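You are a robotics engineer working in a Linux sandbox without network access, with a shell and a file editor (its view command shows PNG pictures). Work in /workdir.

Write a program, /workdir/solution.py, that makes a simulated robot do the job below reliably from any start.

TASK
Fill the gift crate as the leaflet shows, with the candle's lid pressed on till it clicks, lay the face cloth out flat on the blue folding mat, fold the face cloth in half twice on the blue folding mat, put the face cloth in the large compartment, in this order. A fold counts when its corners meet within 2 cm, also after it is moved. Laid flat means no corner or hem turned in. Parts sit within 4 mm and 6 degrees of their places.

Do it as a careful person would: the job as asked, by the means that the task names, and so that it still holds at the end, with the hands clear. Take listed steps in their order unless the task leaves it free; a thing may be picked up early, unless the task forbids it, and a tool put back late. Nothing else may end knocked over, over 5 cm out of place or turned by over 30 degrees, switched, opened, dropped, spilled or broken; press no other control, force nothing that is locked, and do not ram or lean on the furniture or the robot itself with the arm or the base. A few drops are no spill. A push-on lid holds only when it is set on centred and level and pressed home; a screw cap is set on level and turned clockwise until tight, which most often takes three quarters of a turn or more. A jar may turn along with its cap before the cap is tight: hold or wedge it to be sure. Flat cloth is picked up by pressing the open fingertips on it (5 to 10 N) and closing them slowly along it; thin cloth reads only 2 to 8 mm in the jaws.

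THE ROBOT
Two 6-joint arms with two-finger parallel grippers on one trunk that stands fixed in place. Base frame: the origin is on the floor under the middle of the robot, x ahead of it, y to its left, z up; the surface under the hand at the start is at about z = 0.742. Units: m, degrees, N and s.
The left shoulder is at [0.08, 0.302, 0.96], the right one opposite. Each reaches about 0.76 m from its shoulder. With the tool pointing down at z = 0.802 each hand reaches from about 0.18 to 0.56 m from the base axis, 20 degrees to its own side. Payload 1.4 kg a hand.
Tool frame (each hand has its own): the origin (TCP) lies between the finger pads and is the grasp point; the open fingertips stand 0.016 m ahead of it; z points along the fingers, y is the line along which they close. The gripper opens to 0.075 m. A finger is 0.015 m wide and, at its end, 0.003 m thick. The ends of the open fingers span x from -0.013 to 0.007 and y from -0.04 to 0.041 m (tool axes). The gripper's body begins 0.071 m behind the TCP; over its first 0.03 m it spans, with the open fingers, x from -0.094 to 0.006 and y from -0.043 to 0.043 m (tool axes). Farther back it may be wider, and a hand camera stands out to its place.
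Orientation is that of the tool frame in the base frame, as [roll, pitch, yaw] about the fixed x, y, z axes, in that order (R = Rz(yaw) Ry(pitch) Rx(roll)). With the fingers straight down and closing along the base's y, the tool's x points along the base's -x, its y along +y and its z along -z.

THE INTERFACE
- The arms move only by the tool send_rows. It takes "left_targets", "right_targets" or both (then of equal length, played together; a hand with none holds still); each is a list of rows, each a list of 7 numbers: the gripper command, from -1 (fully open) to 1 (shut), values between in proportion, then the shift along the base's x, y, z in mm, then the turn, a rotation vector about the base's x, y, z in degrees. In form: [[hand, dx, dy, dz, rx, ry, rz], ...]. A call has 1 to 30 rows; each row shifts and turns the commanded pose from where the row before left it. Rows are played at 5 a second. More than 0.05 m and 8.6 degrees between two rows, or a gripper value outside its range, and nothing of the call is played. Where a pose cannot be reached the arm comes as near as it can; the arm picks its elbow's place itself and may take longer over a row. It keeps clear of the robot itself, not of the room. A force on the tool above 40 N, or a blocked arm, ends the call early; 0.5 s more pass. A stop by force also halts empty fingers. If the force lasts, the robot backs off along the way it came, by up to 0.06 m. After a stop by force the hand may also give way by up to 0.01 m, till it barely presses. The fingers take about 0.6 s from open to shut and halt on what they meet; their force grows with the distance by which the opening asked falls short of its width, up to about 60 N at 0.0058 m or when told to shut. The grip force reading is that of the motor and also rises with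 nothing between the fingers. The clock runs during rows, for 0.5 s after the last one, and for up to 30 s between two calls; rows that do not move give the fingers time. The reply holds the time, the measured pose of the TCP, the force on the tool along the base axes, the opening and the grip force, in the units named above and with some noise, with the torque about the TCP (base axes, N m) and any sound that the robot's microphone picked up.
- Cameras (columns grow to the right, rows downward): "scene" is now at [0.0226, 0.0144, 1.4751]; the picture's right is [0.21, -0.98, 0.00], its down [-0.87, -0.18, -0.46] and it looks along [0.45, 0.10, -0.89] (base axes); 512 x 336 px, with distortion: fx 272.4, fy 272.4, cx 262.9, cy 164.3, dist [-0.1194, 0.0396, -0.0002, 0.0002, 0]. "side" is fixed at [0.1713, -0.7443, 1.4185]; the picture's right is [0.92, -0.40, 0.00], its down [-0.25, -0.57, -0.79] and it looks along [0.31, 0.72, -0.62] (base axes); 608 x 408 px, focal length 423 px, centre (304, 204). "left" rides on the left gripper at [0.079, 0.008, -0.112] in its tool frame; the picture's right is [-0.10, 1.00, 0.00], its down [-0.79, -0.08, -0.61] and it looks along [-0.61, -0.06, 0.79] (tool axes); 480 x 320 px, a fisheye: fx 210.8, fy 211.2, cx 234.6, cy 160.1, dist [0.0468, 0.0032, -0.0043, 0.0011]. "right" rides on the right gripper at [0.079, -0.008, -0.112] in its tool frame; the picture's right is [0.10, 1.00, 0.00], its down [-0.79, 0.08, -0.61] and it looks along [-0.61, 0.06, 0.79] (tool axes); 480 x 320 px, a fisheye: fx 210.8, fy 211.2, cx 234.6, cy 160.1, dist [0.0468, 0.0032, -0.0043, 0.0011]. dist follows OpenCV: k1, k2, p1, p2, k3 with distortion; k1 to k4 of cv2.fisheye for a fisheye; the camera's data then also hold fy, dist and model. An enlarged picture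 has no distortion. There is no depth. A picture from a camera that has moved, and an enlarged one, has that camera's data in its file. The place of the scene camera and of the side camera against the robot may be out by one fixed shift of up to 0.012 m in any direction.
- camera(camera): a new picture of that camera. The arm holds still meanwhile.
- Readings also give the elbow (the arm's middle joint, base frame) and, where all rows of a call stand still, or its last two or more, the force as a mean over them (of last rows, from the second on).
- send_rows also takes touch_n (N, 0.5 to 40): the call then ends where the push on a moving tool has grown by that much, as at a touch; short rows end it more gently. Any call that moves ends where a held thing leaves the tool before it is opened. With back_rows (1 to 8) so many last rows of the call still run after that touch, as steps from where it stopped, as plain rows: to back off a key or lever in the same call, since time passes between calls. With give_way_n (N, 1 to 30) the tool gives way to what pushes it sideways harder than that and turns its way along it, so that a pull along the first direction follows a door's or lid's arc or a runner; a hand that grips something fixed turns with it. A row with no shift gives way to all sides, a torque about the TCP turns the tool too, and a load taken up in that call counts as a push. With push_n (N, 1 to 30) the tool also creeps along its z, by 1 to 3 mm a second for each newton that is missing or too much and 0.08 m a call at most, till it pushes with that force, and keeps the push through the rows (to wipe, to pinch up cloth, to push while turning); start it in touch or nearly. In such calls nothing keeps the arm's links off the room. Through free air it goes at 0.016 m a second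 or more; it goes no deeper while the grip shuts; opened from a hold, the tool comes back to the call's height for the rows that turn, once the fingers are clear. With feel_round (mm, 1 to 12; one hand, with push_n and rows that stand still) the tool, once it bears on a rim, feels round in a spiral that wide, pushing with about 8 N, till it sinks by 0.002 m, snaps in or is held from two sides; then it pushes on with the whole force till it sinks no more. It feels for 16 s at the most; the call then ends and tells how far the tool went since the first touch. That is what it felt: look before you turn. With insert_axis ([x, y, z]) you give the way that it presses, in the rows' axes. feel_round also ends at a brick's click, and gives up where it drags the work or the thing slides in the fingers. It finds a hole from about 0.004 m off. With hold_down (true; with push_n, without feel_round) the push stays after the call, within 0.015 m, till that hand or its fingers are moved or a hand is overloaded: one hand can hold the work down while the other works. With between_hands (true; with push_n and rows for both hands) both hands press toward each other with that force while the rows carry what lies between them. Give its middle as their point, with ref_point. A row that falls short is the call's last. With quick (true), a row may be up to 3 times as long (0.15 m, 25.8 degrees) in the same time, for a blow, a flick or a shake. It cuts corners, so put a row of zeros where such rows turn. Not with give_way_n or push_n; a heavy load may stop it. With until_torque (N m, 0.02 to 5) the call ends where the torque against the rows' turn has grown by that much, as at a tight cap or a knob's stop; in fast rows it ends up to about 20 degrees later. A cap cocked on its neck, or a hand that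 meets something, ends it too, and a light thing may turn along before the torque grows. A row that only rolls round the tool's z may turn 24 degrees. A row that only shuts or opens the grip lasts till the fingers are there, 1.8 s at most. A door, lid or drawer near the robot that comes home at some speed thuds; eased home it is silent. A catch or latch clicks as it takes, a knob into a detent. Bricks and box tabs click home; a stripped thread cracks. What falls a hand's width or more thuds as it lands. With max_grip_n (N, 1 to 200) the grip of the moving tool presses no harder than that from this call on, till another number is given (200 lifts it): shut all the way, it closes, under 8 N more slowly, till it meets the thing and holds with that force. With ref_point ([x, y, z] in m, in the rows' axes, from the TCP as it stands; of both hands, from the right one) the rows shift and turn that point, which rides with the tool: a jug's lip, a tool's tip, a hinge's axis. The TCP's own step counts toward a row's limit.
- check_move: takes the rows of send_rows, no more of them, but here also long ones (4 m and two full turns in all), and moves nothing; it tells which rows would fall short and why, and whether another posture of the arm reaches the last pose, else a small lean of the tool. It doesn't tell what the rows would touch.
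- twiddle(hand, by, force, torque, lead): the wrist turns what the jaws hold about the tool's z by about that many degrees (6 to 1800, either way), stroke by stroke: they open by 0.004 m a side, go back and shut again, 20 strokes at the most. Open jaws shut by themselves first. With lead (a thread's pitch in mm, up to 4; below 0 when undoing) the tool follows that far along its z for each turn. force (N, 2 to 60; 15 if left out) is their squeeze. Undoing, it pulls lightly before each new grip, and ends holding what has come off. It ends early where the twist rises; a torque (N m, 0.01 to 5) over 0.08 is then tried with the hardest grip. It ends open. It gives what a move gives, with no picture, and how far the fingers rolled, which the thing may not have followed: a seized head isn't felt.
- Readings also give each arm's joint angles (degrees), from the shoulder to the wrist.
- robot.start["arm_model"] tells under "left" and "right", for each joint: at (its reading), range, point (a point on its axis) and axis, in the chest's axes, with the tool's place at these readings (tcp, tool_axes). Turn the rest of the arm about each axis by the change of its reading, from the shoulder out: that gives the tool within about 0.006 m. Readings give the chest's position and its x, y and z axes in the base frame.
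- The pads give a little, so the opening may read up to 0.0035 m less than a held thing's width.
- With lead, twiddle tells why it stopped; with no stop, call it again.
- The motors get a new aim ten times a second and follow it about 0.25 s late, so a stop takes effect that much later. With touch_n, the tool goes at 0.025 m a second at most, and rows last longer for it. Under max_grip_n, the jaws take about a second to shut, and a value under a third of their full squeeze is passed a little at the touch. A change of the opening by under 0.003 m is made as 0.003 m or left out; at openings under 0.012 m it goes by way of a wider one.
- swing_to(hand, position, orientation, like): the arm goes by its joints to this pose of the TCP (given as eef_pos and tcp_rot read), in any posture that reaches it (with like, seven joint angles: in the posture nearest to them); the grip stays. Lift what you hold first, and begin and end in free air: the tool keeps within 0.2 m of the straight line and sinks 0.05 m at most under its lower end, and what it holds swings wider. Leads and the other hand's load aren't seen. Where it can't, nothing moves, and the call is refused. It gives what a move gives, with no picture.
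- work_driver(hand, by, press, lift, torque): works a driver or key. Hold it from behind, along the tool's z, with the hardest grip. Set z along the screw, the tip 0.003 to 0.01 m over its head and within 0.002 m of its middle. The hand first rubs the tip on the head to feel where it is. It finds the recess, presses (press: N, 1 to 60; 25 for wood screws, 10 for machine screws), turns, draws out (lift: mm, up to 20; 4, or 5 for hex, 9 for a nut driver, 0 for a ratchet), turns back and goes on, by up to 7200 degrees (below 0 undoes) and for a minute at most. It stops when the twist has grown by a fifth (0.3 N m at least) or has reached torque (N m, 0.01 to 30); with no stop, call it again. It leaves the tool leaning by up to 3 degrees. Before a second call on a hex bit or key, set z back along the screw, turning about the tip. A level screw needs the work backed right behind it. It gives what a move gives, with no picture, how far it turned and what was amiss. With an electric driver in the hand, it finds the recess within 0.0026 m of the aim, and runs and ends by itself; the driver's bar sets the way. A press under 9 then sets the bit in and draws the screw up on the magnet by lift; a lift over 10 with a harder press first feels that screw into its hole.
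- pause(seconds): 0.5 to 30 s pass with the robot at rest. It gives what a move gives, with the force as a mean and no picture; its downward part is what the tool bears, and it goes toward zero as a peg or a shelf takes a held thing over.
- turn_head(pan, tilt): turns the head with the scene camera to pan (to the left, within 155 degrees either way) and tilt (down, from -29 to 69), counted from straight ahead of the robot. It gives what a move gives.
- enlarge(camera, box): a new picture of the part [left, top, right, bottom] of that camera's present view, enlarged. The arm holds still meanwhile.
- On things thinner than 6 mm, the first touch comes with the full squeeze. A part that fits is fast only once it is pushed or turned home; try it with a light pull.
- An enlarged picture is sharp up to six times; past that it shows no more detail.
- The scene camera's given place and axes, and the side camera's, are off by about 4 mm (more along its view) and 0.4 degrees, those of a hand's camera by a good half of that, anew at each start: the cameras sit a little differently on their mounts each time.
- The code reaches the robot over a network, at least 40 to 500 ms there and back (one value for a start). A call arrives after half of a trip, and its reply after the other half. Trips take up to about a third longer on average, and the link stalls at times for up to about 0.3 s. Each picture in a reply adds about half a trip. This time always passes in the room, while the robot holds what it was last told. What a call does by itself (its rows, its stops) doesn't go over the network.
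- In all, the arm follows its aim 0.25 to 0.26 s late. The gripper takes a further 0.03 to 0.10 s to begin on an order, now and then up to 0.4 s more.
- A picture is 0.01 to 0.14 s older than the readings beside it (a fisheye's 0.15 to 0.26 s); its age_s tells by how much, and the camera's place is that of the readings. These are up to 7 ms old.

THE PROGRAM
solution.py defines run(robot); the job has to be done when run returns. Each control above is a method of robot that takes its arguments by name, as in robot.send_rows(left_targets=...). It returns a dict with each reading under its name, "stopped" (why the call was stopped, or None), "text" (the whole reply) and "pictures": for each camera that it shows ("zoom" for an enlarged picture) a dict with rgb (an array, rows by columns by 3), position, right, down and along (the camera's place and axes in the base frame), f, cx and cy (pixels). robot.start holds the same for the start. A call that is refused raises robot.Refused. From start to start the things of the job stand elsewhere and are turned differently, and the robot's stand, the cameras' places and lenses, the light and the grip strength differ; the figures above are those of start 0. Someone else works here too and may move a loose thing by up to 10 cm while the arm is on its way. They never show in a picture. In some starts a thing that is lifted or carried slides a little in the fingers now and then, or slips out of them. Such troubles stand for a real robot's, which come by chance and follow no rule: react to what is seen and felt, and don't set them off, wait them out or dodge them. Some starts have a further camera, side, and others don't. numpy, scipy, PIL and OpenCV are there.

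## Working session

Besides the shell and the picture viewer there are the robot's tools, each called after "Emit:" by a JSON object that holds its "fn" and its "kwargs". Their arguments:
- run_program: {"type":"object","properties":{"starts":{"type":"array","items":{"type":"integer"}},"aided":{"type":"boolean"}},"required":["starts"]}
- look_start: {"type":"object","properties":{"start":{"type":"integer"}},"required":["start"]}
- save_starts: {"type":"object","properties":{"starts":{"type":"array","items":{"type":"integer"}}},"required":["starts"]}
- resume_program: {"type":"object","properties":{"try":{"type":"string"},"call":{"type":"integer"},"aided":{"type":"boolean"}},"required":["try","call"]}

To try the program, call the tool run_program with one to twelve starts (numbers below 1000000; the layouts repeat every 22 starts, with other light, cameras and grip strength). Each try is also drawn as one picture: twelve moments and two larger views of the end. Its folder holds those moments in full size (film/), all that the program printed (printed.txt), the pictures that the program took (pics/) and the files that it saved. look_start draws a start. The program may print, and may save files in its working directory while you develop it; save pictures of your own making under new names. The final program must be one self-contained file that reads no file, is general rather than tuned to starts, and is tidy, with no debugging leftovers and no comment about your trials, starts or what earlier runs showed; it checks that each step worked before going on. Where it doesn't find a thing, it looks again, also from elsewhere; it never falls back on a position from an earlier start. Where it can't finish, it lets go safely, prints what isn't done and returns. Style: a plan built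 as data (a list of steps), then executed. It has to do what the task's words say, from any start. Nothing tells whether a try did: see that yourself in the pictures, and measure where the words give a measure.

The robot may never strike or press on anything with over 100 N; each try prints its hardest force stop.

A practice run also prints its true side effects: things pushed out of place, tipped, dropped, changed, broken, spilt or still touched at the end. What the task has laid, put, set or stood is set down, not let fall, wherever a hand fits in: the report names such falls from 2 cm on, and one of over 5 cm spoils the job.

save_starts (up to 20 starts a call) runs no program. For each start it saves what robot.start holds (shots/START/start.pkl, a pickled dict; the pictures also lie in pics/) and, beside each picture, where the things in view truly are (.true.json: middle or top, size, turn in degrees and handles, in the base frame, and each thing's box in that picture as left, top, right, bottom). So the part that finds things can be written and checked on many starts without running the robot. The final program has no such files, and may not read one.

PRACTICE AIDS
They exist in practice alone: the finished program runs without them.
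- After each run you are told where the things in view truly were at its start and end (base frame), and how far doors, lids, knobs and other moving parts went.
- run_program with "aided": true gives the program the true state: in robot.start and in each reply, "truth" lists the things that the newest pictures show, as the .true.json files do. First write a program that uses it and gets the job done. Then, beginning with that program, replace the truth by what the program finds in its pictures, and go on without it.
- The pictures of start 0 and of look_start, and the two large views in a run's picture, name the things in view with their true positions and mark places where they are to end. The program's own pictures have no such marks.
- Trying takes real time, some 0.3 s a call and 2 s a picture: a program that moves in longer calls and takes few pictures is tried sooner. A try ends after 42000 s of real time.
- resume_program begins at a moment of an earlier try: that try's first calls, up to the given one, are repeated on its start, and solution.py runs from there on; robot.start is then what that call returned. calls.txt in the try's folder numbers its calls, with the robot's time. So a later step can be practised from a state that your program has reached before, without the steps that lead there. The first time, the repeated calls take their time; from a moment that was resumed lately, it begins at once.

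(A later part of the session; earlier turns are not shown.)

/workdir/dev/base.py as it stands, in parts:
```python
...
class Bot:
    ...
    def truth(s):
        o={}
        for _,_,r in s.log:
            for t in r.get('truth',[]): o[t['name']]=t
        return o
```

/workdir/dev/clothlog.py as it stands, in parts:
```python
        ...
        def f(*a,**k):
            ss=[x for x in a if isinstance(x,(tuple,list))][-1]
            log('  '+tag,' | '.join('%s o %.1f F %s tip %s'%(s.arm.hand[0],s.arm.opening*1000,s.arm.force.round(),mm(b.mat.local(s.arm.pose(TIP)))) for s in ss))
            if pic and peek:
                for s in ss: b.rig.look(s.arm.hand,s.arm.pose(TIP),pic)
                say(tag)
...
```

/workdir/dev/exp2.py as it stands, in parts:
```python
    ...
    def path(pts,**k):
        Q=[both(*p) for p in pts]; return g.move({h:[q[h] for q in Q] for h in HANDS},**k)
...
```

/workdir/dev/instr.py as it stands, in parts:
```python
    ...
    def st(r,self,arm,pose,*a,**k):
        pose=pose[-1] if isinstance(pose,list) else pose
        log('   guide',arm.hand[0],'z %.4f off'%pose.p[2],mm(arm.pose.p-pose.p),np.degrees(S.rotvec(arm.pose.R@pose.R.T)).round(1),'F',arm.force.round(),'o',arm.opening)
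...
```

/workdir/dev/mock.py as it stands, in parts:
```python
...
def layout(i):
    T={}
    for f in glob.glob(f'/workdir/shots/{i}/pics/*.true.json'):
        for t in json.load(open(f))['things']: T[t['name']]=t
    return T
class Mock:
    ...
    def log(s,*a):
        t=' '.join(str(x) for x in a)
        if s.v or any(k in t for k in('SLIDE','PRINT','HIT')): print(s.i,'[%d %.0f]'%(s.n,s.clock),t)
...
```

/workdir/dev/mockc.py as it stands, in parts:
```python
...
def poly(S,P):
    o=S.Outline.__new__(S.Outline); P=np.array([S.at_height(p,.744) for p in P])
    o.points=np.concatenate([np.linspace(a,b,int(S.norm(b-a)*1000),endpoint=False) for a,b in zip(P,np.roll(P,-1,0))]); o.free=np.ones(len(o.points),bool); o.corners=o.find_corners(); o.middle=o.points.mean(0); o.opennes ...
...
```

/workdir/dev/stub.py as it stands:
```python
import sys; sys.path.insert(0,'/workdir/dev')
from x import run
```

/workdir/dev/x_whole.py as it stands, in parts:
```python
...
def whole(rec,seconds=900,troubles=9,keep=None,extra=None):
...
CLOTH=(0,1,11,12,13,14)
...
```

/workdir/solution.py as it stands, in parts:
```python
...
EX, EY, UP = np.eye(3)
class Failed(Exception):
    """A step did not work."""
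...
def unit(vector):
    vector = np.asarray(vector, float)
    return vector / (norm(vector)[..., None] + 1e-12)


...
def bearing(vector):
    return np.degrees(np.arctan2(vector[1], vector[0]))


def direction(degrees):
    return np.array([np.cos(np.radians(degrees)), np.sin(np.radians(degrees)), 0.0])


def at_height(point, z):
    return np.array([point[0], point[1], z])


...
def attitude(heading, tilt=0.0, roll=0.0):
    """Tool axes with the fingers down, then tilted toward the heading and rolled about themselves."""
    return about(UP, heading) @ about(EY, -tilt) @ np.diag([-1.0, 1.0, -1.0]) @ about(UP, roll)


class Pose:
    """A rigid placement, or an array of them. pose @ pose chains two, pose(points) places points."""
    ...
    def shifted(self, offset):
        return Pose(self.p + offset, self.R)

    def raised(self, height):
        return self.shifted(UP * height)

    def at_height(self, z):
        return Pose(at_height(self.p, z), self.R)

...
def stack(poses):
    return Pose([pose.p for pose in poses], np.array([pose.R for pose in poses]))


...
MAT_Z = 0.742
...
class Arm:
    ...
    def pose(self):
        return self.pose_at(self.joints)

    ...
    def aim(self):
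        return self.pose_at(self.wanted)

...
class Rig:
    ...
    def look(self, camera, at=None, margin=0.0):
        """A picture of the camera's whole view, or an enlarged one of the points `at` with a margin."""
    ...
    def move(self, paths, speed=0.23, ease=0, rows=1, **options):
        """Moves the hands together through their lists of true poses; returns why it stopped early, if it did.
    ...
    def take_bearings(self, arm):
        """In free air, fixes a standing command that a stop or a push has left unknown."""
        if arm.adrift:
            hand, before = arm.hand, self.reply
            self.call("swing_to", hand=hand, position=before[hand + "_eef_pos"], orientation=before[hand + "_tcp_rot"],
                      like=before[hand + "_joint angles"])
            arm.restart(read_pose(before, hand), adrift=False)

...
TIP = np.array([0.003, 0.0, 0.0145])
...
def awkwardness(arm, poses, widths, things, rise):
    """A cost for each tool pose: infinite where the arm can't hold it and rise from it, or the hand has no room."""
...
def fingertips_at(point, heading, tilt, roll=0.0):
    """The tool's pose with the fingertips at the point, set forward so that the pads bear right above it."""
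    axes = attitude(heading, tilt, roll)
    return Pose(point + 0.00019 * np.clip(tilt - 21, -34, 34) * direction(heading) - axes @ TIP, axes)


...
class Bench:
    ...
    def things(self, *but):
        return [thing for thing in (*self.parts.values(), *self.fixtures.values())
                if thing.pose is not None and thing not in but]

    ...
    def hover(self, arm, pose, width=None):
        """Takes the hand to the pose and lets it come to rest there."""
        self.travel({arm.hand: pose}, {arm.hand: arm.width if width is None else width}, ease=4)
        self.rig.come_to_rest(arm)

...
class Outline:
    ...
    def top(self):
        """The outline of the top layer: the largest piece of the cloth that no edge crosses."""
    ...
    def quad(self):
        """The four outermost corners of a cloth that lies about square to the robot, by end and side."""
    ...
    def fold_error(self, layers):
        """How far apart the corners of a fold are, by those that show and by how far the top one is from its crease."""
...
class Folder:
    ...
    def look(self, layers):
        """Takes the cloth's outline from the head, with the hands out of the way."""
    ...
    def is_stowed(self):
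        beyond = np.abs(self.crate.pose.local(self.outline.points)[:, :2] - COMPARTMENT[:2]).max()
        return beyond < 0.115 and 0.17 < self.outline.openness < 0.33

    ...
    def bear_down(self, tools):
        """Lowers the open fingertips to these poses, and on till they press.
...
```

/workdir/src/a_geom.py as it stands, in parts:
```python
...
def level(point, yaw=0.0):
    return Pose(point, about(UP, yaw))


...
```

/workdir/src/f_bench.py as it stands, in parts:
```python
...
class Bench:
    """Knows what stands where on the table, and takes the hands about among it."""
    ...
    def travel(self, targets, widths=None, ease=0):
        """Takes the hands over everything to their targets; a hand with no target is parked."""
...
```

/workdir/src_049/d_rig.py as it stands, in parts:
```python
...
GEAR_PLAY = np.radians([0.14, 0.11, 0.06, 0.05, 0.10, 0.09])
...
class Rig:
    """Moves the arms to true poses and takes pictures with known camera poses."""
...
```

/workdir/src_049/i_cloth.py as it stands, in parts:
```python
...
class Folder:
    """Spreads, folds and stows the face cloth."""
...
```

```bash
cd /workdir && cat > dev/x.py <<'E'
from x_whole import *
def choose(b,poses,width,rise):
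    poses=stack(poses); best=(np.inf,None,None)
    for arm in b.arms.values():
        c=awkwardness(arm,poses,width,b.things(),rise)
        if c.min()<best[0]: best=(c.min(),arm,poses[int(c.argmin())])
    return best[1:]
def peek(rec,f,z,el,tilt):
    b=f.bench; c=f.outline.quad()['near','left']; p=at_height(c.point-.008*c.outward,z)
    for turns in((0,),(-20,20),(-40,40)):
        P=[]
        for d in turns:
            h=bearing(-c.outward)+d; cam=p+.135*(-np.cos(np.radians(el))*direction(h)+np.sin(np.radians(el))*UP)
            P+=[Pose(cam-attitude(h+e,t)@(.079,0,-.112),attitude(h+e,t)) for t in(tilt,tilt+8) for e in(-20,0,20)]
        arm,tool=choose(b,P,.075,.03)
        if arm: break
    else: rec.log('  nopeek'); return
    b.hover(arm,tool,.075); v=b.rig.look(arm.hand,p,.04); rec.log('PEEK',arm.hand,turns)
    pickle.dump((rec.n,arm.hand,v.pose.p,v.pose.R,b.rig.gains[arm.hand],b.mat.p,rec.truth.get('face cloth',{}).get('own_corners'),rec.truth.get('blue folding mat',{}).get('top')),open('peeks.pkl','ab'))
    b.rig.move({arm.hand:arm.aim.raised(.04)})
def pat(rec,f,point,to=None):
    b=f.bench; arm,tool=choose(b,[fingertips_at(point,h,t) for h in range(-90,91,30) for t in(5,15,25)],0,.05)
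    if not arm: rec.log('  nopat'); return
    b.hover(arm,tool.raised(.04),0.0); f.bear_down({arm.hand:tool}); rec.log('  pat',arm.hand,arm.force.round(),(1000*(arm.pose(TIP)-point)).round())
    if to is not None: b.rig.move({arm.hand:[arm.aim.raised(.003),arm.aim.shifted(to-point+.003*UP)]},.04,rest=1)
    b.rig.move({arm.hand:arm.aim.at_height(MAT_Z+.11)},.1); b.rig.take_bearings(arm)
def extra(rec,b,say):
    F=S.Folder; st,fo=F.stow,F.fold; rounds=[0]
    def variant(f,k):
        rec.log('VARIANT',k); q=f.outline.top().quad(); c=q['near','left']; z=.746+.016; P=lambda d:at_height(c.point-d*c.outward,z)
        if k==0: pat(rec,f,P(.012))
        if k==1: pat(rec,f,P(.032))
        if k==2: pat(rec,f,P(.06),P(.008))
        if k==3:
            a,e=q['near','right'].point,q['far','right'].point; left=unit(c.point-a)
            for s in(.12,.45): pat(rec,f,at_height(a+s*(e-a)+.01*left,z))
        f.look(4); rec.log('  fe %.1f'%(1000*f.outline.fold_error(4)))
    def stow(f):
        try: st(f)
        finally:
            if f.is_stowed():
                peek(rec,f,.758,47,35); k=(START+rounds[0])%4; variant(f,k); variant(f,(k+1+START//4%3)%4)
        rounds[0]+=1
        if rounds[0]<2: raise Failed('FORCED')
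    def fold(f,L):
        fo(f,L)
        if L==2: peek(rec,f,.754,27,45)
    F.stow,F.fold=stow,fold
@trial
def run(rec):
    whole(rec,900,14,CLOTH,extra)
E
cp dev/stub.py solution.py; cat dev/mock.py | head -60
```

```text
"""kinematic dry run with perfect perception"""
import sys; sys.path.insert(0,'/workdir/dev')
from instr import *
import json
from scipy.spatial.transform import Rotation as Rot
def layout(i):
    T={}
    for f in glob.glob(f'/workdir/shots/{i}/pics/*.true.json'):
        for t in json.load(open(f))['things']: T[t['name']]=t
    return T
class Mock:
    Refused=RuntimeError
    def __init__(s,S,i,verbose):
        s.S=S; s.start=pickle.load(open(f'/workdir/shots/{i}/start.pkl','rb')); s.n=0; s.clock=0; s.truth={}; s.v=verbose; s.i=i
        s.P={h:S.read_pose(s.start,h) for h in S.HANDS}; s.o={h:.075 for h in S.HANDS}; s.stop={h:0 for h in S.HANDS}; s.worst=1
    def log(s,*a):
        t=' '.join(str(x) for x in a)
        if s.v or any(k in t for k in('SLIDE','PRINT','HIT')): print(s.i,'[%d %.0f]'%(s.n,s.clock),t)
    def reply(s):
        r=dict(stopped=None,text=s.__dict__.pop('snd',''),pictures={})
        for h,P in s.P.items(): r.update({h+'_eef_pos':P.p,h+'_tcp_rot':Rot.from_matrix(P.R).as_euler('xyz',True),h+'_opening':s.o[h],h+'_wrist_force':[0,0,0],h+'_joint angles':0})
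        return r
    def send_rows(s,**k):
        S=s.S; s.n+=1
        for h in S.HANDS:
            for r in k.get(h+'_targets',[]):
                assert S.norm(np.array(r[1:4]))<=50 and S.norm(np.array(r[4:]))<=8.6,r
                s.P[h]=S.Pose(s.P[h].p+np.array(r[1:4])/1000,S.rotation(np.radians(r[4:]))@s.P[h].R); s.o[h]=max((1-r[0])*.0375,s.stop[h])
                a=s.b.arms[h]; T=a.pose_at(a.chain.inverse(s.P[h])[0])
                for t in s.b.things(a.load):
                    f,b=S.hand_clearance(a,S.stack([T]),s.o[h],[t]); l=S.gaps_to([t],(T@a.held)(a.load.hull),0).min() if a.load and t.name!=S.FITS[a.load.name].host and t.name not in('holder','candle') else 1
                    if min(f[0]+.007*(s.o[h]<.001),b[0],l)<-.0025: s.log('HIT',h,t.name,f,b,l)
        s.clock+=.5+.2*max(len(k.get(h+'_targets',[])) for h in S.HANDS)
        if 'push_n' in k: s.snd='heard: snap'
        if 'feel_round' in k: s.P['right']=s.P['right'].raised(-.008)
        return s.reply()
    def swing_to(s,**k): return s.reply()
    pause=swing_to
def dry(i,verbose=False,shift=0):
    S=load(); T=layout(i); m=Mock(S,i,verbose); b=m.b=S.Bench(m); os.chdir('/tmp')
    for a in b.arms.values(): a.errors[9]=shift/1000; a.errors[3]=np.radians(shift/4.4)
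    S.GEAR_PLAY[:]=0
    for a in b.arms.values(): a.friction*=0
    S.track=lambda v,p,g,u,o=():S.Sighting(g,1.,100)
    S.Rig.look=lambda *a,**k:types.SimpleNamespace(pose=S.Pose())
    w=instrument(S,m,{}); b.mat=S.level(T['blue folding mat']['top'])
    w(S.Packer,'pick',pre=lambda self,p,c:m.stop.__setitem__(c.arm.hand,c.hold.width))
    w(S.Packer,'let_go',post=lambda r,self,a:m.stop.__setitem__(a.hand,0))
    for n,p in b.parts.items(): t=T[NAMES[n]]; p.pose=S.level(S.at_height(t['centre'],t['foot_top_z'][0]),t['yaw']+90*(n=='crate'))
    b.fixtures['holder'].pose=b.parts['divider'].pose.at_height(.74); b.fixtures['heap'].pose=S.level(S.at_height(T['face cloth']['centre'],.74))
    b.fixtures['leaflet'].pose=S.level(b.mat([.29+.08*(i==19),0,0]))@S.Pose(R=S.about(S.EY,15))
    b.rig.move(S.PARKED); k=S.Packer(b); t=time.process_time()
    try:
        for n in('divider','insert','lip balm','lotion','shower gel','candle','bath salts','lid'): k.pack(n)
    except S.Failed as e: print('FAILED',e)
    print(i,'clock %.0f cpu %.1f'%(m.clock,time.process_time()-t))
if __name__=='__main__':
    if len(sys.argv)>2: dry(int(sys.argv[2]),True,float(sys.argv[1]))
    else:
        for i in eval(os.environ.get('L','range(22)')): dry(i,False,float(sys.argv[1]))
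```

```bash
cd /workdir/dev && cat > /tmp/tm.py <<'E'
import sys; sys.path.insert(0,'/workdir/dev')
import x as X, mockc as M, types, os
from x import *
os.chdir('/tmp')
for i in(0,3,1,13):
    S=X.S; T=M.layout(i); m=M.Mock(S,i,1); b=m.b=S.Bench(m); S.GEAR_PLAY[:]=0
    b.mat=mat=S.level(T['blue folding mat']['top']); b.parts['crate'].pose=S.level(mat([0,-.295,-.002]))
    S.Rig.look=lambda *a,**k:types.SimpleNamespace(pose=S.Pose())
    b.rig.move(S.PARKED); f=S.Folder(b); r=lambda x0,x1,y0,y1:M.poly(S,mat([(x0,y0,0),(x1,y0,0),(x1,y1,0),(x0,y1,0)]))
    d=max(0,.30-(mat.p[0]-.14)); f.outline=r(-.14+d,d,0,.139); peek(m,f,.754,27,45); b.travel({})
    f.outline=r(-.095,.045,-.365,-.225); peek(m,f,.758,47,35); c=f.outline.quad()['near','left']
    pat(m,f,S.at_height(c.point-.06*c.outward,.762),S.at_height(c.point-.008*c.outward,.762))
E
python3 /tmp/tm.py 2>&1 | tail -30; L="[13]" python3 mock.py 0 | tail -5
```

```text
0 [2 6] PEEK left (0,)
0 [5 15] PEEK left (0,)
0 [12 29]   pat right [0 0 0] [-3. -1. -9.]
3 [2 5] PEEK left (0,)
3 [5 13] PEEK left (0,)
3 [12 27]   pat right [0 0 0] [ -1.   0. -15.]
1 [2 6] PEEK left (0,)
1 [5 14] PEEK right (0,)
1 [12 24]   pat right [0 0 0] [ -0.  -1. -16.]
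13 [2 6] PEEK left (0,)
13 [5 14] PEEK right (0,)
13 [12 23]   pat right [0 0 0] [  1.  -1. -21.]
13 [1 2]  SLIDE crate right [-107.6    0.3   30. ] [ 0.21 -0.05 -0.98] [-42.   0.   0.] to [ 0.488 -0.38   0.74 ] 0
13 [16 33]  SLIDE insert right [19.8  2.9 20. ] [ 0.8  -0.19 -0.57] [-97.1 -70.5   0. ] to [ 0.688 -0.534  0.74 ] -163
13 [123 273]  SLIDE lid right [ 7.8 14.9 13. ] [ 0.8   0.28 -0.54] [ -0. -60.   0.] to [ 0.719 -0.137  0.74 ] -7
13 clock 336 cpu 21.9
```

Emit:
{"fn": "run_program", "kwargs": {"starts": [638,639,640,641,642,643,646,649,651,654,655,656], "aided": true}}

```text
start 638: the program ran to its end; ended at 705 s after 333 calls; force stops 0; side effects: none; picture: runs/051_start638/film.png
truly, at the start (base frame, m): crate divider middle [0.47, -0.42, 0.771], turned -6.0 degrees; cork insert middle [0.565, -0.241, 0.753], turned -93.0 degrees; shower gel bottle middle [0.505, 0.464, 0.781], turned 76.0 degrees; lotion bottle middle [0.594, 0.139, 0.781], turned 96.0 degrees; lip balm stick middle [0.532, 0.416, 0.774], turned -127.0 degrees; bath salts jar middle [0.447, 0.369, 0.771], turned -123.0 degrees; travel candle middle [0.525, 0.34, 0.762], turned -117.0 degrees; candle lid middle [0.573, 0.076, 0.746], turned -23.0 degrees; face cloth middle [0.268, 0.43, 0.761], its own corners [[0.309, 0.496, 0.746], [0.219, 0.451, 0.743], [0.213, 0.299, 0.743], [0.375, 0.462, 0.745]], 34% lying open; blue folding mat top [0.38, 0.065, 0.742], turned -90.0 degrees; large compartment top [0.345, -0.23, 0.745], turned -90.0 degrees; gift crate middle [0.38, -0.23, 0.763], turned -90.0 degrees
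truly, at the end (base frame, m): crate divider middle [0.47, -0.42, 0.771], turned -6.0 degrees; cork insert middle [0.565, -0.241, 0.753], turned -93.0 degrees; shower gel bottle middle [0.505, 0.464, 0.781], turned 76.0 degrees; lotion bottle middle [0.607, 0.138, 0.781], turned 92.0 degrees; lip balm stick middle [0.532, 0.416, 0.774], turned -127.0 degrees; bath salts jar middle [0.447, 0.369, 0.771], turned -123.0 degrees; travel candle middle [0.525, 0.34, 0.762], turned -117.0 degrees; candle lid middle [0.62, 0.079, 0.746], turned -20.0 degrees; face cloth middle [0.346, -0.238, 0.76], its own corners [[0.323, -0.146, 0.76], [0.309, -0.153, 0.768], [0.321, -0.161, 0.749], [0.316, -0.151, 0.756]], 26% lying open; blue folding mat top [0.38, 0.065, 0.742], turned -90.0 degrees; large compartment top [0.345, -0.23, 0.745], turned -90.0 degrees; divider holder middle [0.47, -0.42, 0.748], turned -6.0 degrees; gift crate middle [0.38, -0.23, 0.763], turned -90.0 degrees

start 639: the program ran to its end; ended at 902 s after 438 calls; force stops 0; side effects: face cloth is still touched; picture: runs/051_start639/film.png
truly, at the start (base frame, m): crate divider middle [0.518, -0.563, 0.771], turned -19.0 degrees; cork insert middle [0.735, -0.475, 0.753], turned -21.0 degrees; shower gel bottle middle [0.674, 0.194, 0.781], turned 164.0 degrees; lotion bottle middle [0.609, 0.199, 0.781], turned 159.0 degrees; lip balm stick middle [0.59, 0.278, 0.774], turned 96.0 degrees; bath salts jar middle [0.764, 0.165, 0.771], turned 20.0 degrees; travel candle middle [0.686, -0.052, 0.762], turned -70.0 degrees; candle lid middle [0.553, 0.367, 0.746], turned -74.0 degrees; face cloth middle [0.386, 0.28, 0.762], its own corners [[0.428, 0.344, 0.748],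 [0.336, 0.302, 0.743], [0.338, 0.146, 0.743], [0.487, 0.314, 0.745]], 33% lying open; blue folding mat top [0.48, -0.085, 0.742], turned -90.0 degrees; large compartment top [0.445, -0.38, 0.745], turned -90.0 degrees; gift crate middle [0.48, -0.38, 0.763], turned -90.0 degrees
truly, at the end (base frame, m): crate divider middle [0.518, -0.563, 0.771], turned -19.0 degrees; cork insert middle [0.735, -0.475, 0.753], turned -21.0 degrees; shower gel bottle middle [0.674, 0.194, 0.781], turned 164.0 degrees; lotion bottle middle [0.609, 0.199, 0.781], turned 159.0 degrees; lip balm stick middle [0.59, 0.278, 0.774], turned 96.0 degrees; bath salts jar middle [0.764, 0.165, 0.771], turned 20.0 degrees; travel candle middle [0.686, -0.052, 0.762], turned -70.0 degrees; candle lid middle [0.553, 0.367, 0.746], turned -74.0 degrees; face cloth middle [0.447, -0.375, 0.758], its own corners [[0.397, -0.301, 0.763], [0.397, -0.295, 0.756], [0.386, -0.305, 0.749], [0.398, -0.306, 0.77]], 27% lying open; blue folding mat top [0.48, -0.085, 0.742], turned -90.0 degrees; large compartment top [0.445, -0.38, 0.745], turned -90.0 degrees; gift crate middle [0.48, -0.38, 0.763], turned -90.0 degrees; divider holder middle [0.518, -0.563, 0.748], turned -19.0 degrees

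start 640: the program ran to its end; ended at 901 s after 382 calls; force stops 0; side effects: face cloth is still touched; picture: runs/051_start640/film.png
truly, at the start (base frame, m): crate divider middle [0.449, -0.425, 0.771], turned 16.0 degrees; cork insert middle [0.763, -0.239, 0.753], turned -32.0 degrees; shower gel bottle middle [0.683, 0.18, 0.781], turned -94.0 degrees; lotion bottle middle [0.539, 0.352, 0.781], turned -173.0 degrees; lip balm stick middle [0.556, 0.415, 0.774], turned 67.0 degrees; bath salts jar middle [0.701, 0.359, 0.771], turned -90.0 degrees; travel candle middle [0.635, 0.474, 0.762], turned -21.0 degrees; candle lid middle [0.501, 0.478, 0.746], turned -23.0 degrees; face cloth middle [0.382, 0.375, 0.761], its own corners [[0.411, 0.445, 0.748], [0.327, 0.389, 0.743], [0.354, 0.234, 0.745], [0.475, 0.428, 0.744]], 33% lying open; blue folding mat top [0.48, 0.065, 0.742], turned -90.0 degrees; large compartment top [0.445, -0.23, 0.745], turned -90.0 degrees; gift crate middle [0.48, -0.23, 0.763], turned -90.0 degrees
truly, at the end (base frame, m): crate divider middle [0.449, -0.425, 0.771], turned 16.0 degrees; cork insert middle [0.763, -0.239, 0.753], turned -32.0 degrees; shower gel bottle middle [0.683, 0.18, 0.781], turned -94.0 degrees; lotion bottle middle [0.539, 0.352, 0.781], turned -173.0 degrees; lip balm stick middle [0.556, 0.415, 0.774], turned 67.0 degrees; bath salts jar middle [0.701, 0.359, 0.771], turned -90.0 degrees; travel candle middle [0.635, 0.474, 0.762], turned -21.0 degrees; candle lid middle [0.501, 0.478, 0.746], turned -23.0 degrees; face cloth middle [0.498, 0.067, 0.747], its own corners [[0.363, -0.061, 0.745], [0.57, -0.074, 0.767], [0.547, 0.187, 0.759], [0.387, 0.216, 0.745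]], 81% lying open; blue folding mat top [0.48, 0.065, 0.742], turned -90.0 degrees; large compartment top [0.445, -0.23, 0.745], turned -90.0 degrees; gift crate middle [0.48, -0.23, 0.763], turned -90.0 degrees; divider holder middle [0.449, -0.425, 0.748], turned 16.0 degrees

start 641: the program ran to its end; ended at 765 s after 404 calls; force stops 0; side effects: none; picture: runs/051_start641/film.png
truly, at the start (base frame, m): crate divider middle [0.36, -0.335, 0.771], turned 7.0 degrees; cork insert middle [0.632, -0.236, 0.753], turned -86.0 degrees; shower gel bottle middle [0.53, 0.546, 0.781], turned -115.0 degrees; lotion bottle middle [0.652, 0.186, 0.781], turned -167.0 degrees; lip balm stick middle [0.662, 0.047, 0.774], turned 157.0 degrees; bath salts jar middle [0.465, 0.551, 0.771], turned 179.0 degrees; travel candle middle [0.49, 0.371, 0.762], turned -37.0 degrees; candle lid middle [0.644, 0.48, 0.746], turned -135.0 degrees; face cloth middle [0.331, 0.354, 0.763], its own corners [[0.355, 0.427, 0.743], [0.283, 0.362, 0.743], [0.308, 0.214, 0.745], [0.428, 0.409, 0.745]], 33% lying open; blue folding mat top [0.43, 0.115, 0.742], turned -90.0 degrees; large compartment top [0.395, -0.18, 0.745], turned -90.0 degrees; divider holder middle [0.36, -0.335, 0.748], turned 7.0 degrees; gift crate middle [0.43, -0.18, 0.763], turned -90.0 degrees
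truly, at the end (base frame, m): crate divider middle [0.36, -0.335, 0.771], turned 7.0 degrees; cork insert middle [0.632, -0.236, 0.753], turned -86.0 degrees; shower gel bottle middle [0.53, 0.546, 0.781], turned -115.0 degrees; lotion bottle middle [0.652, 0.186, 0.781], turned -167.0 degrees; lip balm stick middle [0.662, 0.047, 0.774], turned 157.0 degrees; bath salts jar middle [0.465, 0.551, 0.771], turned 179.0 degrees; travel candle middle [0.49, 0.371, 0.762], turned -37.0 degrees; candle lid middle [0.644, 0.48, 0.746], turned -135.0 degrees; face cloth middle [0.38, -0.15, 0.759], its own corners [[0.348, -0.087, 0.761], [0.343, -0.086, 0.75], [0.335, -0.087, 0.749], [0.34, -0.083, 0.793]], 25% lying open; blue folding mat top [0.43, 0.115, 0.742], turned -90.0 degrees; large compartment top [0.395, -0.18, 0.745], turned -90.0 degrees; divider holder middle [0.36, -0.335, 0.748], turned 7.0 degrees; gift crate middle [0.43, -0.18, 0.763], turned -90.0 degrees

start 642: the program ran to its end; ended at 657 s after 351 calls; force stops 0; side effects: none; picture: runs/051_start642/film.png
truly, at the start (base frame, m): crate divider middle [0.415, -0.34, 0.771], turned 13.0 degrees; cork insert middle [0.642, -0.291, 0.753], turned 92.0 degrees; shower gel bottle middle [0.642, 0.187, 0.781], turned -109.0 degrees; lotion bottle middle [0.687, 0.447, 0.781], turned 56.0 degrees; lip balm stick middle [0.506, 0.582, 0.774], turned 130.0 degrees; bath salts jar middle [0.635, 0.273, 0.771], turned 27.0 degrees; travel candle middle [0.491, 0.372, 0.762], turned 54.0 degrees; candle lid middle [0.652, 0.387, 0.746], turned 9.0 degrees; face cloth middle [0.321, 0.353, 0.763], its own corners [[0.355, 0.423, 0.743], [0.277, 0.366, 0.743], [0.286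, 0.217, 0.745], [0.427, 0.383, 0.745]], 32% lying open; blue folding mat top [0.43, 0.115, 0.742], turned -90.0 degrees; large compartment top [0.395, -0.18, 0.745], turned -90.0 degrees; gift crate middle [0.43, -0.18, 0.763], turned -90.0 degrees; divider holder middle [0.415, -0.34, 0.748], turned 13.0 degrees
truly, at the end (base frame, m): crate divider middle [0.415, -0.34, 0.771], turned 13.0 degrees; cork insert middle [0.642, -0.291, 0.753], turned 92.0 degrees; shower gel bottle middle [0.642, 0.187, 0.781], turned -109.0 degrees; lotion bottle middle [0.687, 0.447, 0.781], turned 56.0 degrees; lip balm stick middle [0.506, 0.582, 0.774], turned 130.0 degrees; bath salts jar middle [0.642, 0.271, 0.771], turned 28.0 degrees; travel candle middle [0.491, 0.372, 0.762], turned 54.0 degrees; candle lid middle [0.652, 0.387, 0.746], turned 9.0 degrees; face cloth middle [0.393, -0.192, 0.761], its own corners [[0.377, -0.114, 0.75], [0.371, -0.102, 0.749], [0.377, -0.098, 0.761], [0.369, -0.108, 0.775]], 26% lying open; blue folding mat top [0.43, 0.115, 0.742], turned -90.0 degrees; large compartment top [0.395, -0.18, 0.745], turned -90.0 degrees; divider holder middle [0.415, -0.34, 0.748], turned 13.0 degrees; gift crate middle [0.43, -0.18, 0.763], turned -90.0 degrees

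start 643: the program ran to its end; ended at 840 s after 454 calls; force stops 0; side effects: none; picture: runs/051_start643/film.png
truly, at the start (base frame, m): crate divider middle [0.431, -0.557, 0.771], turned 18.0 degrees; cork insert middle [0.651, -0.485, 0.753], turned 31.0 degrees; shower gel bottle middle [0.52, 0.181, 0.781], turned -59.0 degrees; lotion bottle middle [0.526, 0.246, 0.781], turned 22.0 degrees; lip balm stick middle [0.532, 0.124, 0.774], turned 76.0 degrees; bath salts jar middle [0.586, 0.14, 0.771], turned -144.0 degrees; travel candle middle [0.46, 0.131, 0.762], turned -120.0 degrees; candle lid middle [0.451, 0.233, 0.746], turned -2.0 degrees; face cloth middle [0.263, 0.195, 0.761], its own corners [[0.291, 0.268, 0.747], [0.21, 0.211, 0.743], [0.222, 0.062, 0.745], [0.36, 0.241, 0.745]], 33% lying open; blue folding mat top [0.38, -0.085, 0.742], turned -90.0 degrees; large compartment top [0.345, -0.38, 0.745], turned -90.0 degrees; gift crate middle [0.38, -0.38, 0.763], turned -90.0 degrees; yellow ribbon spool middle [0.286, 0.845, 0.77], turned -90.0 degrees
truly, at the end (base frame, m): crate divider middle [0.431, -0.557, 0.771], turned 18.0 degrees; cork insert middle [0.651, -0.485, 0.753], turned 31.0 degrees; shower gel bottle middle [0.52, 0.181, 0.781], turned -59.0 degrees; lotion bottle middle [0.526, 0.246, 0.781], turned 22.0 degrees; lip balm stick middle [0.532, 0.124, 0.774], turned 76.0 degrees; bath salts jar middle [0.586, 0.14, 0.771], turned -144.0 degrees; travel candle middle [0.464, 0.143, 0.762], turned -116.0 degrees; candle lid middle [0.451, 0.233, 0.746], turned -2.0 degrees; face cloth middle [0.325, -0.354, 0.761], its own corners [[0.285, -0.287, 0.749], [0.281, -0.286, 0.756],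 [0.275, -0.292, 0.78], [0.291, -0.287, 0.749]], 25% lying open; blue folding mat top [0.38, -0.085, 0.742], turned -90.0 degrees; large compartment top [0.345, -0.38, 0.745], turned -90.0 degrees; gift crate middle [0.38, -0.38, 0.763], turned -90.0 degrees; divider holder middle [0.431, -0.557, 0.748], turned 18.0 degrees; purple ribbon spool middle [0.338, 0.845, 0.77], turned -90.0 degrees; spool holder middle [0.39, 0.845, 0.747], turned 0.0 degrees

start 646: the program ran to its end; ended at 568 s after 296 calls; force stops 0; side effects: none; picture: runs/051_start646/film.png
truly, at the start (base frame, m): crate divider middle [0.357, -0.397, 0.771], turned -17.0 degrees; cork insert middle [0.623, -0.045, 0.754], turned -89.0 degrees; shower gel bottle middle [0.52, 0.392, 0.781], turned -69.0 degrees; lotion bottle middle [0.432, 0.498, 0.781], turned -128.0 degrees; lip balm stick middle [0.631, 0.284, 0.774], turned -153.0 degrees; bath salts jar middle [0.499, 0.302, 0.771], turned 121.0 degrees; travel candle middle [0.334, 0.51, 0.762], turned 164.0 degrees; candle lid middle [0.569, 0.304, 0.746], turned -107.0 degrees; face cloth middle [0.335, 0.345, 0.761], its own corners [[0.353, 0.419, 0.745], [0.28, 0.351, 0.743], [0.327, 0.204, 0.745], [0.426, 0.41, 0.744]], 34% lying open; blue folding mat top [0.43, 0.065, 0.742], turned -90.0 degrees; large compartment top [0.395, -0.23, 0.745], turned -90.0 degrees; gift crate middle [0.43, -0.23, 0.763], turned -90.0 degrees
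truly, at the end (base frame, m): crate divider middle [0.357, -0.397, 0.771], turned -17.0 degrees; cork insert middle [0.623, -0.045, 0.754], turned -89.0 degrees; shower gel bottle middle [0.52, 0.392, 0.781], turned -69.0 degrees; lotion bottle middle [0.432, 0.498, 0.781], turned -128.0 degrees; lip balm stick middle [0.631, 0.284, 0.774], turned -153.0 degrees; bath salts jar middle [0.499, 0.302, 0.771], turned 121.0 degrees; travel candle middle [0.334, 0.51, 0.762], turned 164.0 degrees; candle lid middle [0.569, 0.304, 0.746], turned -107.0 degrees; face cloth middle [0.383, -0.195, 0.761], its own corners [[0.352, -0.137, 0.749], [0.358, -0.137, 0.769], [0.362, -0.136, 0.778], [0.338, -0.13, 0.798]], 25% lying open; blue folding mat top [0.43, 0.065, 0.742], turned -90.0 degrees; large compartment top [0.395, -0.23, 0.745], turned -90.0 degrees; divider holder middle [0.357, -0.397, 0.748], turned -17.0 degrees; gift crate middle [0.43, -0.23, 0.763], turned -90.0 degrees

start 649: the program ran to its end; ended at 902 s after 423 calls; force stops 1, the hardest at 42 N; side effects: face cloth is still touched; picture: runs/051_start649/film.png
truly, at the start (base frame, m): crate divider middle [0.389, -0.351, 0.771], turned -16.0 degrees; cork insert middle [0.607, -0.3, 0.753], turned -108.0 degrees; shower gel bottle middle [0.416, 0.379, 0.781], turned -177.0 degrees; lotion bottle middle [0.516, 0.439, 0.781], turned -166.0 degrees; lip balm stick middle [0.634, 0.148, 0.774], turned 74.0 degrees; bath salts jar middle [0.549, 0.366, 0.771], turned 94.0 degrees; travel candle middle [0.607, 0.088, 0.762], turned -170.0 degrees; candle lid middle [0.392, 0.579, 0.746], turned -100.0 degrees; face cloth middle [0.287, 0.366, 0.76], its own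 corners [[0.31, 0.438, 0.744], [0.231, 0.379, 0.743], [0.264, 0.222, 0.745], [0.383, 0.428, 0.744]], 35% lying open; blue folding mat top [0.38, 0.115, 0.742], turned -90.0 degrees; large compartment top [0.345, -0.18, 0.745], turned -90.0 degrees; gift crate middle [0.38, -0.18, 0.763], turned -90.0 degrees; divider holder middle [0.389, -0.351, 0.748], turned -16.0 degrees
truly, at the end (base frame, m): crate divider middle [0.389, -0.351, 0.771], turned -16.0 degrees; cork insert middle [0.607, -0.3, 0.753], turned -108.0 degrees; shower gel bottle middle [0.416, 0.379, 0.781], turned -177.0 degrees; lotion bottle middle [0.516, 0.439, 0.781], turned -166.0 degrees; lip balm stick middle [0.634, 0.148, 0.774], turned 74.0 degrees; bath salts jar middle [0.549, 0.366, 0.771], turned 94.0 degrees; travel candle middle [0.607, 0.088, 0.762], turned -170.0 degrees; candle lid middle [0.392, 0.579, 0.746], turned -100.0 degrees; face cloth middle [0.33, -0.19, 0.759], its own corners [[0.323, -0.103, 0.762], [0.303, -0.101, 0.753], [0.3, -0.106, 0.749], [0.307, -0.109, 0.767]], 26% lying open; blue folding mat top [0.38, 0.115, 0.742], turned -90.0 degrees; large compartment top [0.345, -0.18, 0.745], turned -90.0 degrees; gift crate middle [0.38, -0.18, 0.763], turned -90.0 degrees; divider holder middle [0.389, -0.351, 0.748], turned -16.0 degrees

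start 651: the program ran to its end; ended at 504 s after 289 calls; force stops 0; side effects: none; picture: runs/051_start651/film.png
truly, at the start (base frame, m): crate divider middle [0.524, -0.565, 0.771], turned -5.0 degrees; cork insert middle [0.786, -0.465, 0.753], turned -167.0 degrees; shower gel bottle middle [0.522, 0.387, 0.781], turned -131.0 degrees; lotion bottle middle [0.713, 0.278, 0.781], turned 52.0 degrees; lip balm stick middle [0.703, 0.21, 0.774], turned 68.0 degrees; bath salts jar middle [0.656, 0.131, 0.771], turned -142.0 degrees; travel candle middle [0.592, 0.277, 0.762], turned -68.0 degrees; candle lid middle [0.719, -0.077, 0.746], turned -7.0 degrees; face cloth middle [0.48, 0.156, 0.761], its own corners [[0.507, 0.229, 0.747], [0.427, 0.169, 0.743], [0.452, 0.016, 0.745], [0.577, 0.206, 0.747]], 34% lying open; blue folding mat top [0.53, -0.085, 0.742], turned -90.0 degrees; large compartment top [0.495, -0.38, 0.745], turned -90.0 degrees; gift crate middle [0.53, -0.38, 0.763], turned -90.0 degrees
truly, at the end (base frame, m): crate divider middle [0.524, -0.565, 0.771], turned -5.0 degrees; cork insert middle [0.786, -0.465, 0.753], turned -167.0 degrees; shower gel bottle middle [0.522, 0.387, 0.781], turned -131.0 degrees; lotion bottle middle [0.713, 0.278, 0.781], turned 52.0 degrees; lip balm stick middle [0.703, 0.21, 0.774], turned 68.0 degrees; bath salts jar middle [0.656, 0.131, 0.771], turned -142.0 degrees; travel candle middle [0.592, 0.277, 0.762], turned -68.0 degrees; candle lid middle [0.719, -0.077, 0.746], turned -7.0 degrees; face cloth middle [0.498, -0.38, 0.76], its own corners [[0.464, -0.309, 0.749], [0.454, -0.295, 0.75], [0.463, -0.296, 0.762], [0.45, -0.308, 0.776]], 27% lying open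; blue folding mat top [0.53, -0.085, 0.742], turned -90.0 degrees; large compartment top [0.495, -0.38, 0.745], turned -90.0 degrees; divider holder middle [0.524, -0.565, 0.748], turned -5.0 degrees; gift crate middle [0.53, -0.38, 0.763], turned -90.0 degrees; yellow ribbon spool middle [0.436, 0.845, 0.77], turned -90.0 degrees

start 654: the program ran to its end; ended at 612 s after 310 calls; force stops 0; side effects: none; picture: runs/051_start654/film.png
truly, at the start (base frame, m): crate divider middle [0.441, -0.536, 0.771], turned 16.0 degrees; cork insert middle [0.72, -0.48, 0.753], turned 91.0 degrees; shower gel bottle middle [0.628, 0.219, 0.781], turned 54.0 degrees; lotion bottle middle [0.685, 0.044, 0.781], turned 51.0 degrees; lip balm stick middle [0.568, 0.139, 0.774], turned 83.0 degrees; bath salts jar middle [0.55, 0.219, 0.771], turned 166.0 degrees; travel candle middle [0.668, 0.104, 0.762], turned -144.0 degrees; candle lid middle [0.722, 0.223, 0.746], turned 1.0 degrees; face cloth middle [0.352, 0.164, 0.761], its own corners [[0.389, 0.231, 0.747], [0.3, 0.182, 0.743], [0.311, 0.024, 0.744], [0.451, 0.208, 0.744]], 33% lying open; blue folding mat top [0.48, -0.085, 0.742], turned -90.0 degrees; large compartment top [0.445, -0.38, 0.745], turned -90.0 degrees; gift crate middle [0.48, -0.38, 0.763], turned -90.0 degrees
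truly, at the end (base frame, m): crate divider middle [0.441, -0.536, 0.771], turned 16.0 degrees; cork insert middle [0.72, -0.48, 0.753], turned 91.0 degrees; shower gel bottle middle [0.628, 0.219, 0.781], turned 54.0 degrees; lotion bottle middle [0.685, 0.044, 0.781], turned 51.0 degrees; lip balm stick middle [0.568, 0.139, 0.774], turned 83.0 degrees; bath salts jar middle [0.55, 0.219, 0.771], turned 166.0 degrees; travel candle middle [0.668, 0.104, 0.762], turned -144.0 degrees; candle lid middle [0.722, 0.223, 0.746], turned 1.0 degrees; face cloth middle [0.444, -0.376, 0.757], its own corners [[0.388, -0.303, 0.758], [0.388, -0.303, 0.752], [0.384, -0.307, 0.749], [0.381, -0.318, 0.767]], 26% lying open; blue folding mat top [0.48, -0.085, 0.742], turned -90.0 degrees; large compartment top [0.445, -0.38, 0.745], turned -90.0 degrees; divider holder middle [0.441, -0.536, 0.748], turned 16.0 degrees; gift crate middle [0.48, -0.38, 0.763], turned -90.0 degrees; yellow ribbon spool middle [0.386, 0.845, 0.77], turned -90.0 degrees

start 655: the program ran to its end; ended at 753 s after 393 calls; force stops 0; side effects: none; picture: runs/051_start655/film.png
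truly, at the start (base frame, m): crate divider middle [0.352, -0.366, 0.771], turned -34.0 degrees; cork insert middle [0.623, -0.171, 0.753], turned -92.0 degrees; shower gel bottle middle [0.673, 0.47, 0.781], turned 6.0 degrees; lotion bottle middle [0.625, 0.446, 0.781], turned 174.0 degrees; lip balm stick middle [0.634, 0.047, 0.774], turned -66.0 degrees; bath salts jar middle [0.495, 0.51, 0.771], turned -9.0 degrees; travel candle middle [0.492, 0.364, 0.762], turned -140.0 degrees; candle lid middle [0.612, 0.351, 0.746], turned 76.0 degrees; face cloth middle [0.325, 0.433, 0.762], its own corners [[0.366, 0.499, 0.748], [0.275, 0.455, 0.743], [0.275, 0.3, 0.743], [0.417, 0.466, 0.746]], 33% lying open; blue folding mat top [0.43, 0.115, 0.742], turned -90.0 degrees; large compartment top [0.395, -0.18, 0.745], turned -90.0 degrees; divider holder middle [0.352, -0.366, 0.748], turned -34.0 degrees; gift crate middle [0.43, -0.18, 0.763], turned -90.0 degrees
truly, at the end (base frame, m): crate divider middle [0.352, -0.366, 0.771], turned -34.0 degrees; cork insert middle [0.623, -0.171, 0.753], turned -92.0 degrees; shower gel bottle middle [0.673, 0.47, 0.781], turned 6.0 degrees; lotion bottle middle [0.625, 0.446, 0.781], turned 174.0 degrees; lip balm stick middle [0.634, 0.047, 0.774], turned -66.0 degrees; bath salts jar middle [0.495, 0.51, 0.771], turned -9.0 degrees; travel candle middle [0.492, 0.364, 0.762], turned -140.0 degrees; candle lid middle [0.612, 0.351, 0.746], turned 76.0 degrees; face cloth middle [0.373, -0.15, 0.759], its own corners [[0.337, -0.087, 0.777], [0.326, -0.087, 0.749], [0.336, -0.087, 0.749], [0.341, -0.086, 0.757]], 25% lying open; blue folding mat top [0.43, 0.115, 0.742], turned -90.0 degrees; large compartment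 top [0.395, -0.18, 0.745], turned -90.0 degrees; divider holder middle [0.352, -0.366, 0.748], turned -34.0 degrees; gift crate middle [0.43, -0.18, 0.763], turned -90.0 degrees

start 656: the program ran to its end; ended at 533 s after 250 calls; force stops 0; side effects: none; picture: runs/051_start656/film.png
truly, at the start (base frame, m): crate divider middle [0.381, -0.426, 0.771], turned 18.0 degrees; cork insert middle [0.617, -0.228, 0.753], turned -86.0 degrees; shower gel bottle middle [0.676, 0.306, 0.781], turned 138.0 degrees; lotion bottle middle [0.706, 0.385, 0.781], turned 106.0 degrees; lip balm stick middle [0.473, 0.322, 0.774], turned -75.0 degrees; bath salts jar middle [0.518, 0.416, 0.771], turned 121.0 degrees; travel candle middle [0.625, 0.124, 0.762], turned 118.0 degrees; candle lid middle [0.608, 0.432, 0.746], turned -34.0 degrees; face cloth middle [0.32, 0.368, 0.762], its own corners [[0.359, 0.428, 0.743], [0.27, 0.386, 0.743], [0.28, 0.232, 0.745], [0.42, 0.409, 0.744]], 33% lying open; blue folding mat top [0.43, 0.065, 0.742], turned -90.0 degrees; large compartment top [0.395, -0.23, 0.745], turned -90.0 degrees; gift crate middle [0.43, -0.23, 0.763], turned -90.0 degrees; divider holder middle [0.381, -0.426, 0.748], turned 18.0 degrees
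truly, at the end (base frame, m): crate divider middle [0.381, -0.426, 0.771], turned 18.0 degrees; cork insert middle [0.617, -0.228, 0.753], turned -86.0 degrees; shower gel bottle middle [0.676, 0.306, 0.781], turned 138.0 degrees; lotion bottle middle [0.706, 0.385, 0.781], turned 106.0 degrees; lip balm stick middle [0.473, 0.322, 0.774], turned -75.0 degrees; bath salts jar middle [0.518, 0.416, 0.771], turned 121.0 degrees; travel candle middle [0.625, 0.124, 0.762], turned 118.0 degrees; candle lid middle [0.608, 0.432, 0.746], turned -34.0 degrees; face cloth middle [0.387, -0.241, 0.759], its own corners [[0.371, -0.156, 0.775], [0.376, -0.147, 0.753], [0.371, -0.15, 0.749], [0.362, -0.159, 0.749]], 26% lying open; blue folding mat top [0.43, 0.065, 0.742], turned -90.0 degrees; large compartment top [0.395, -0.23, 0.745], turned -90.0 degrees; divider holder middle [0.381, -0.426, 0.748], turned 18.0 degrees; gift crate middle [0.43, -0.23, 0.763], turned -90.0 degrees
```

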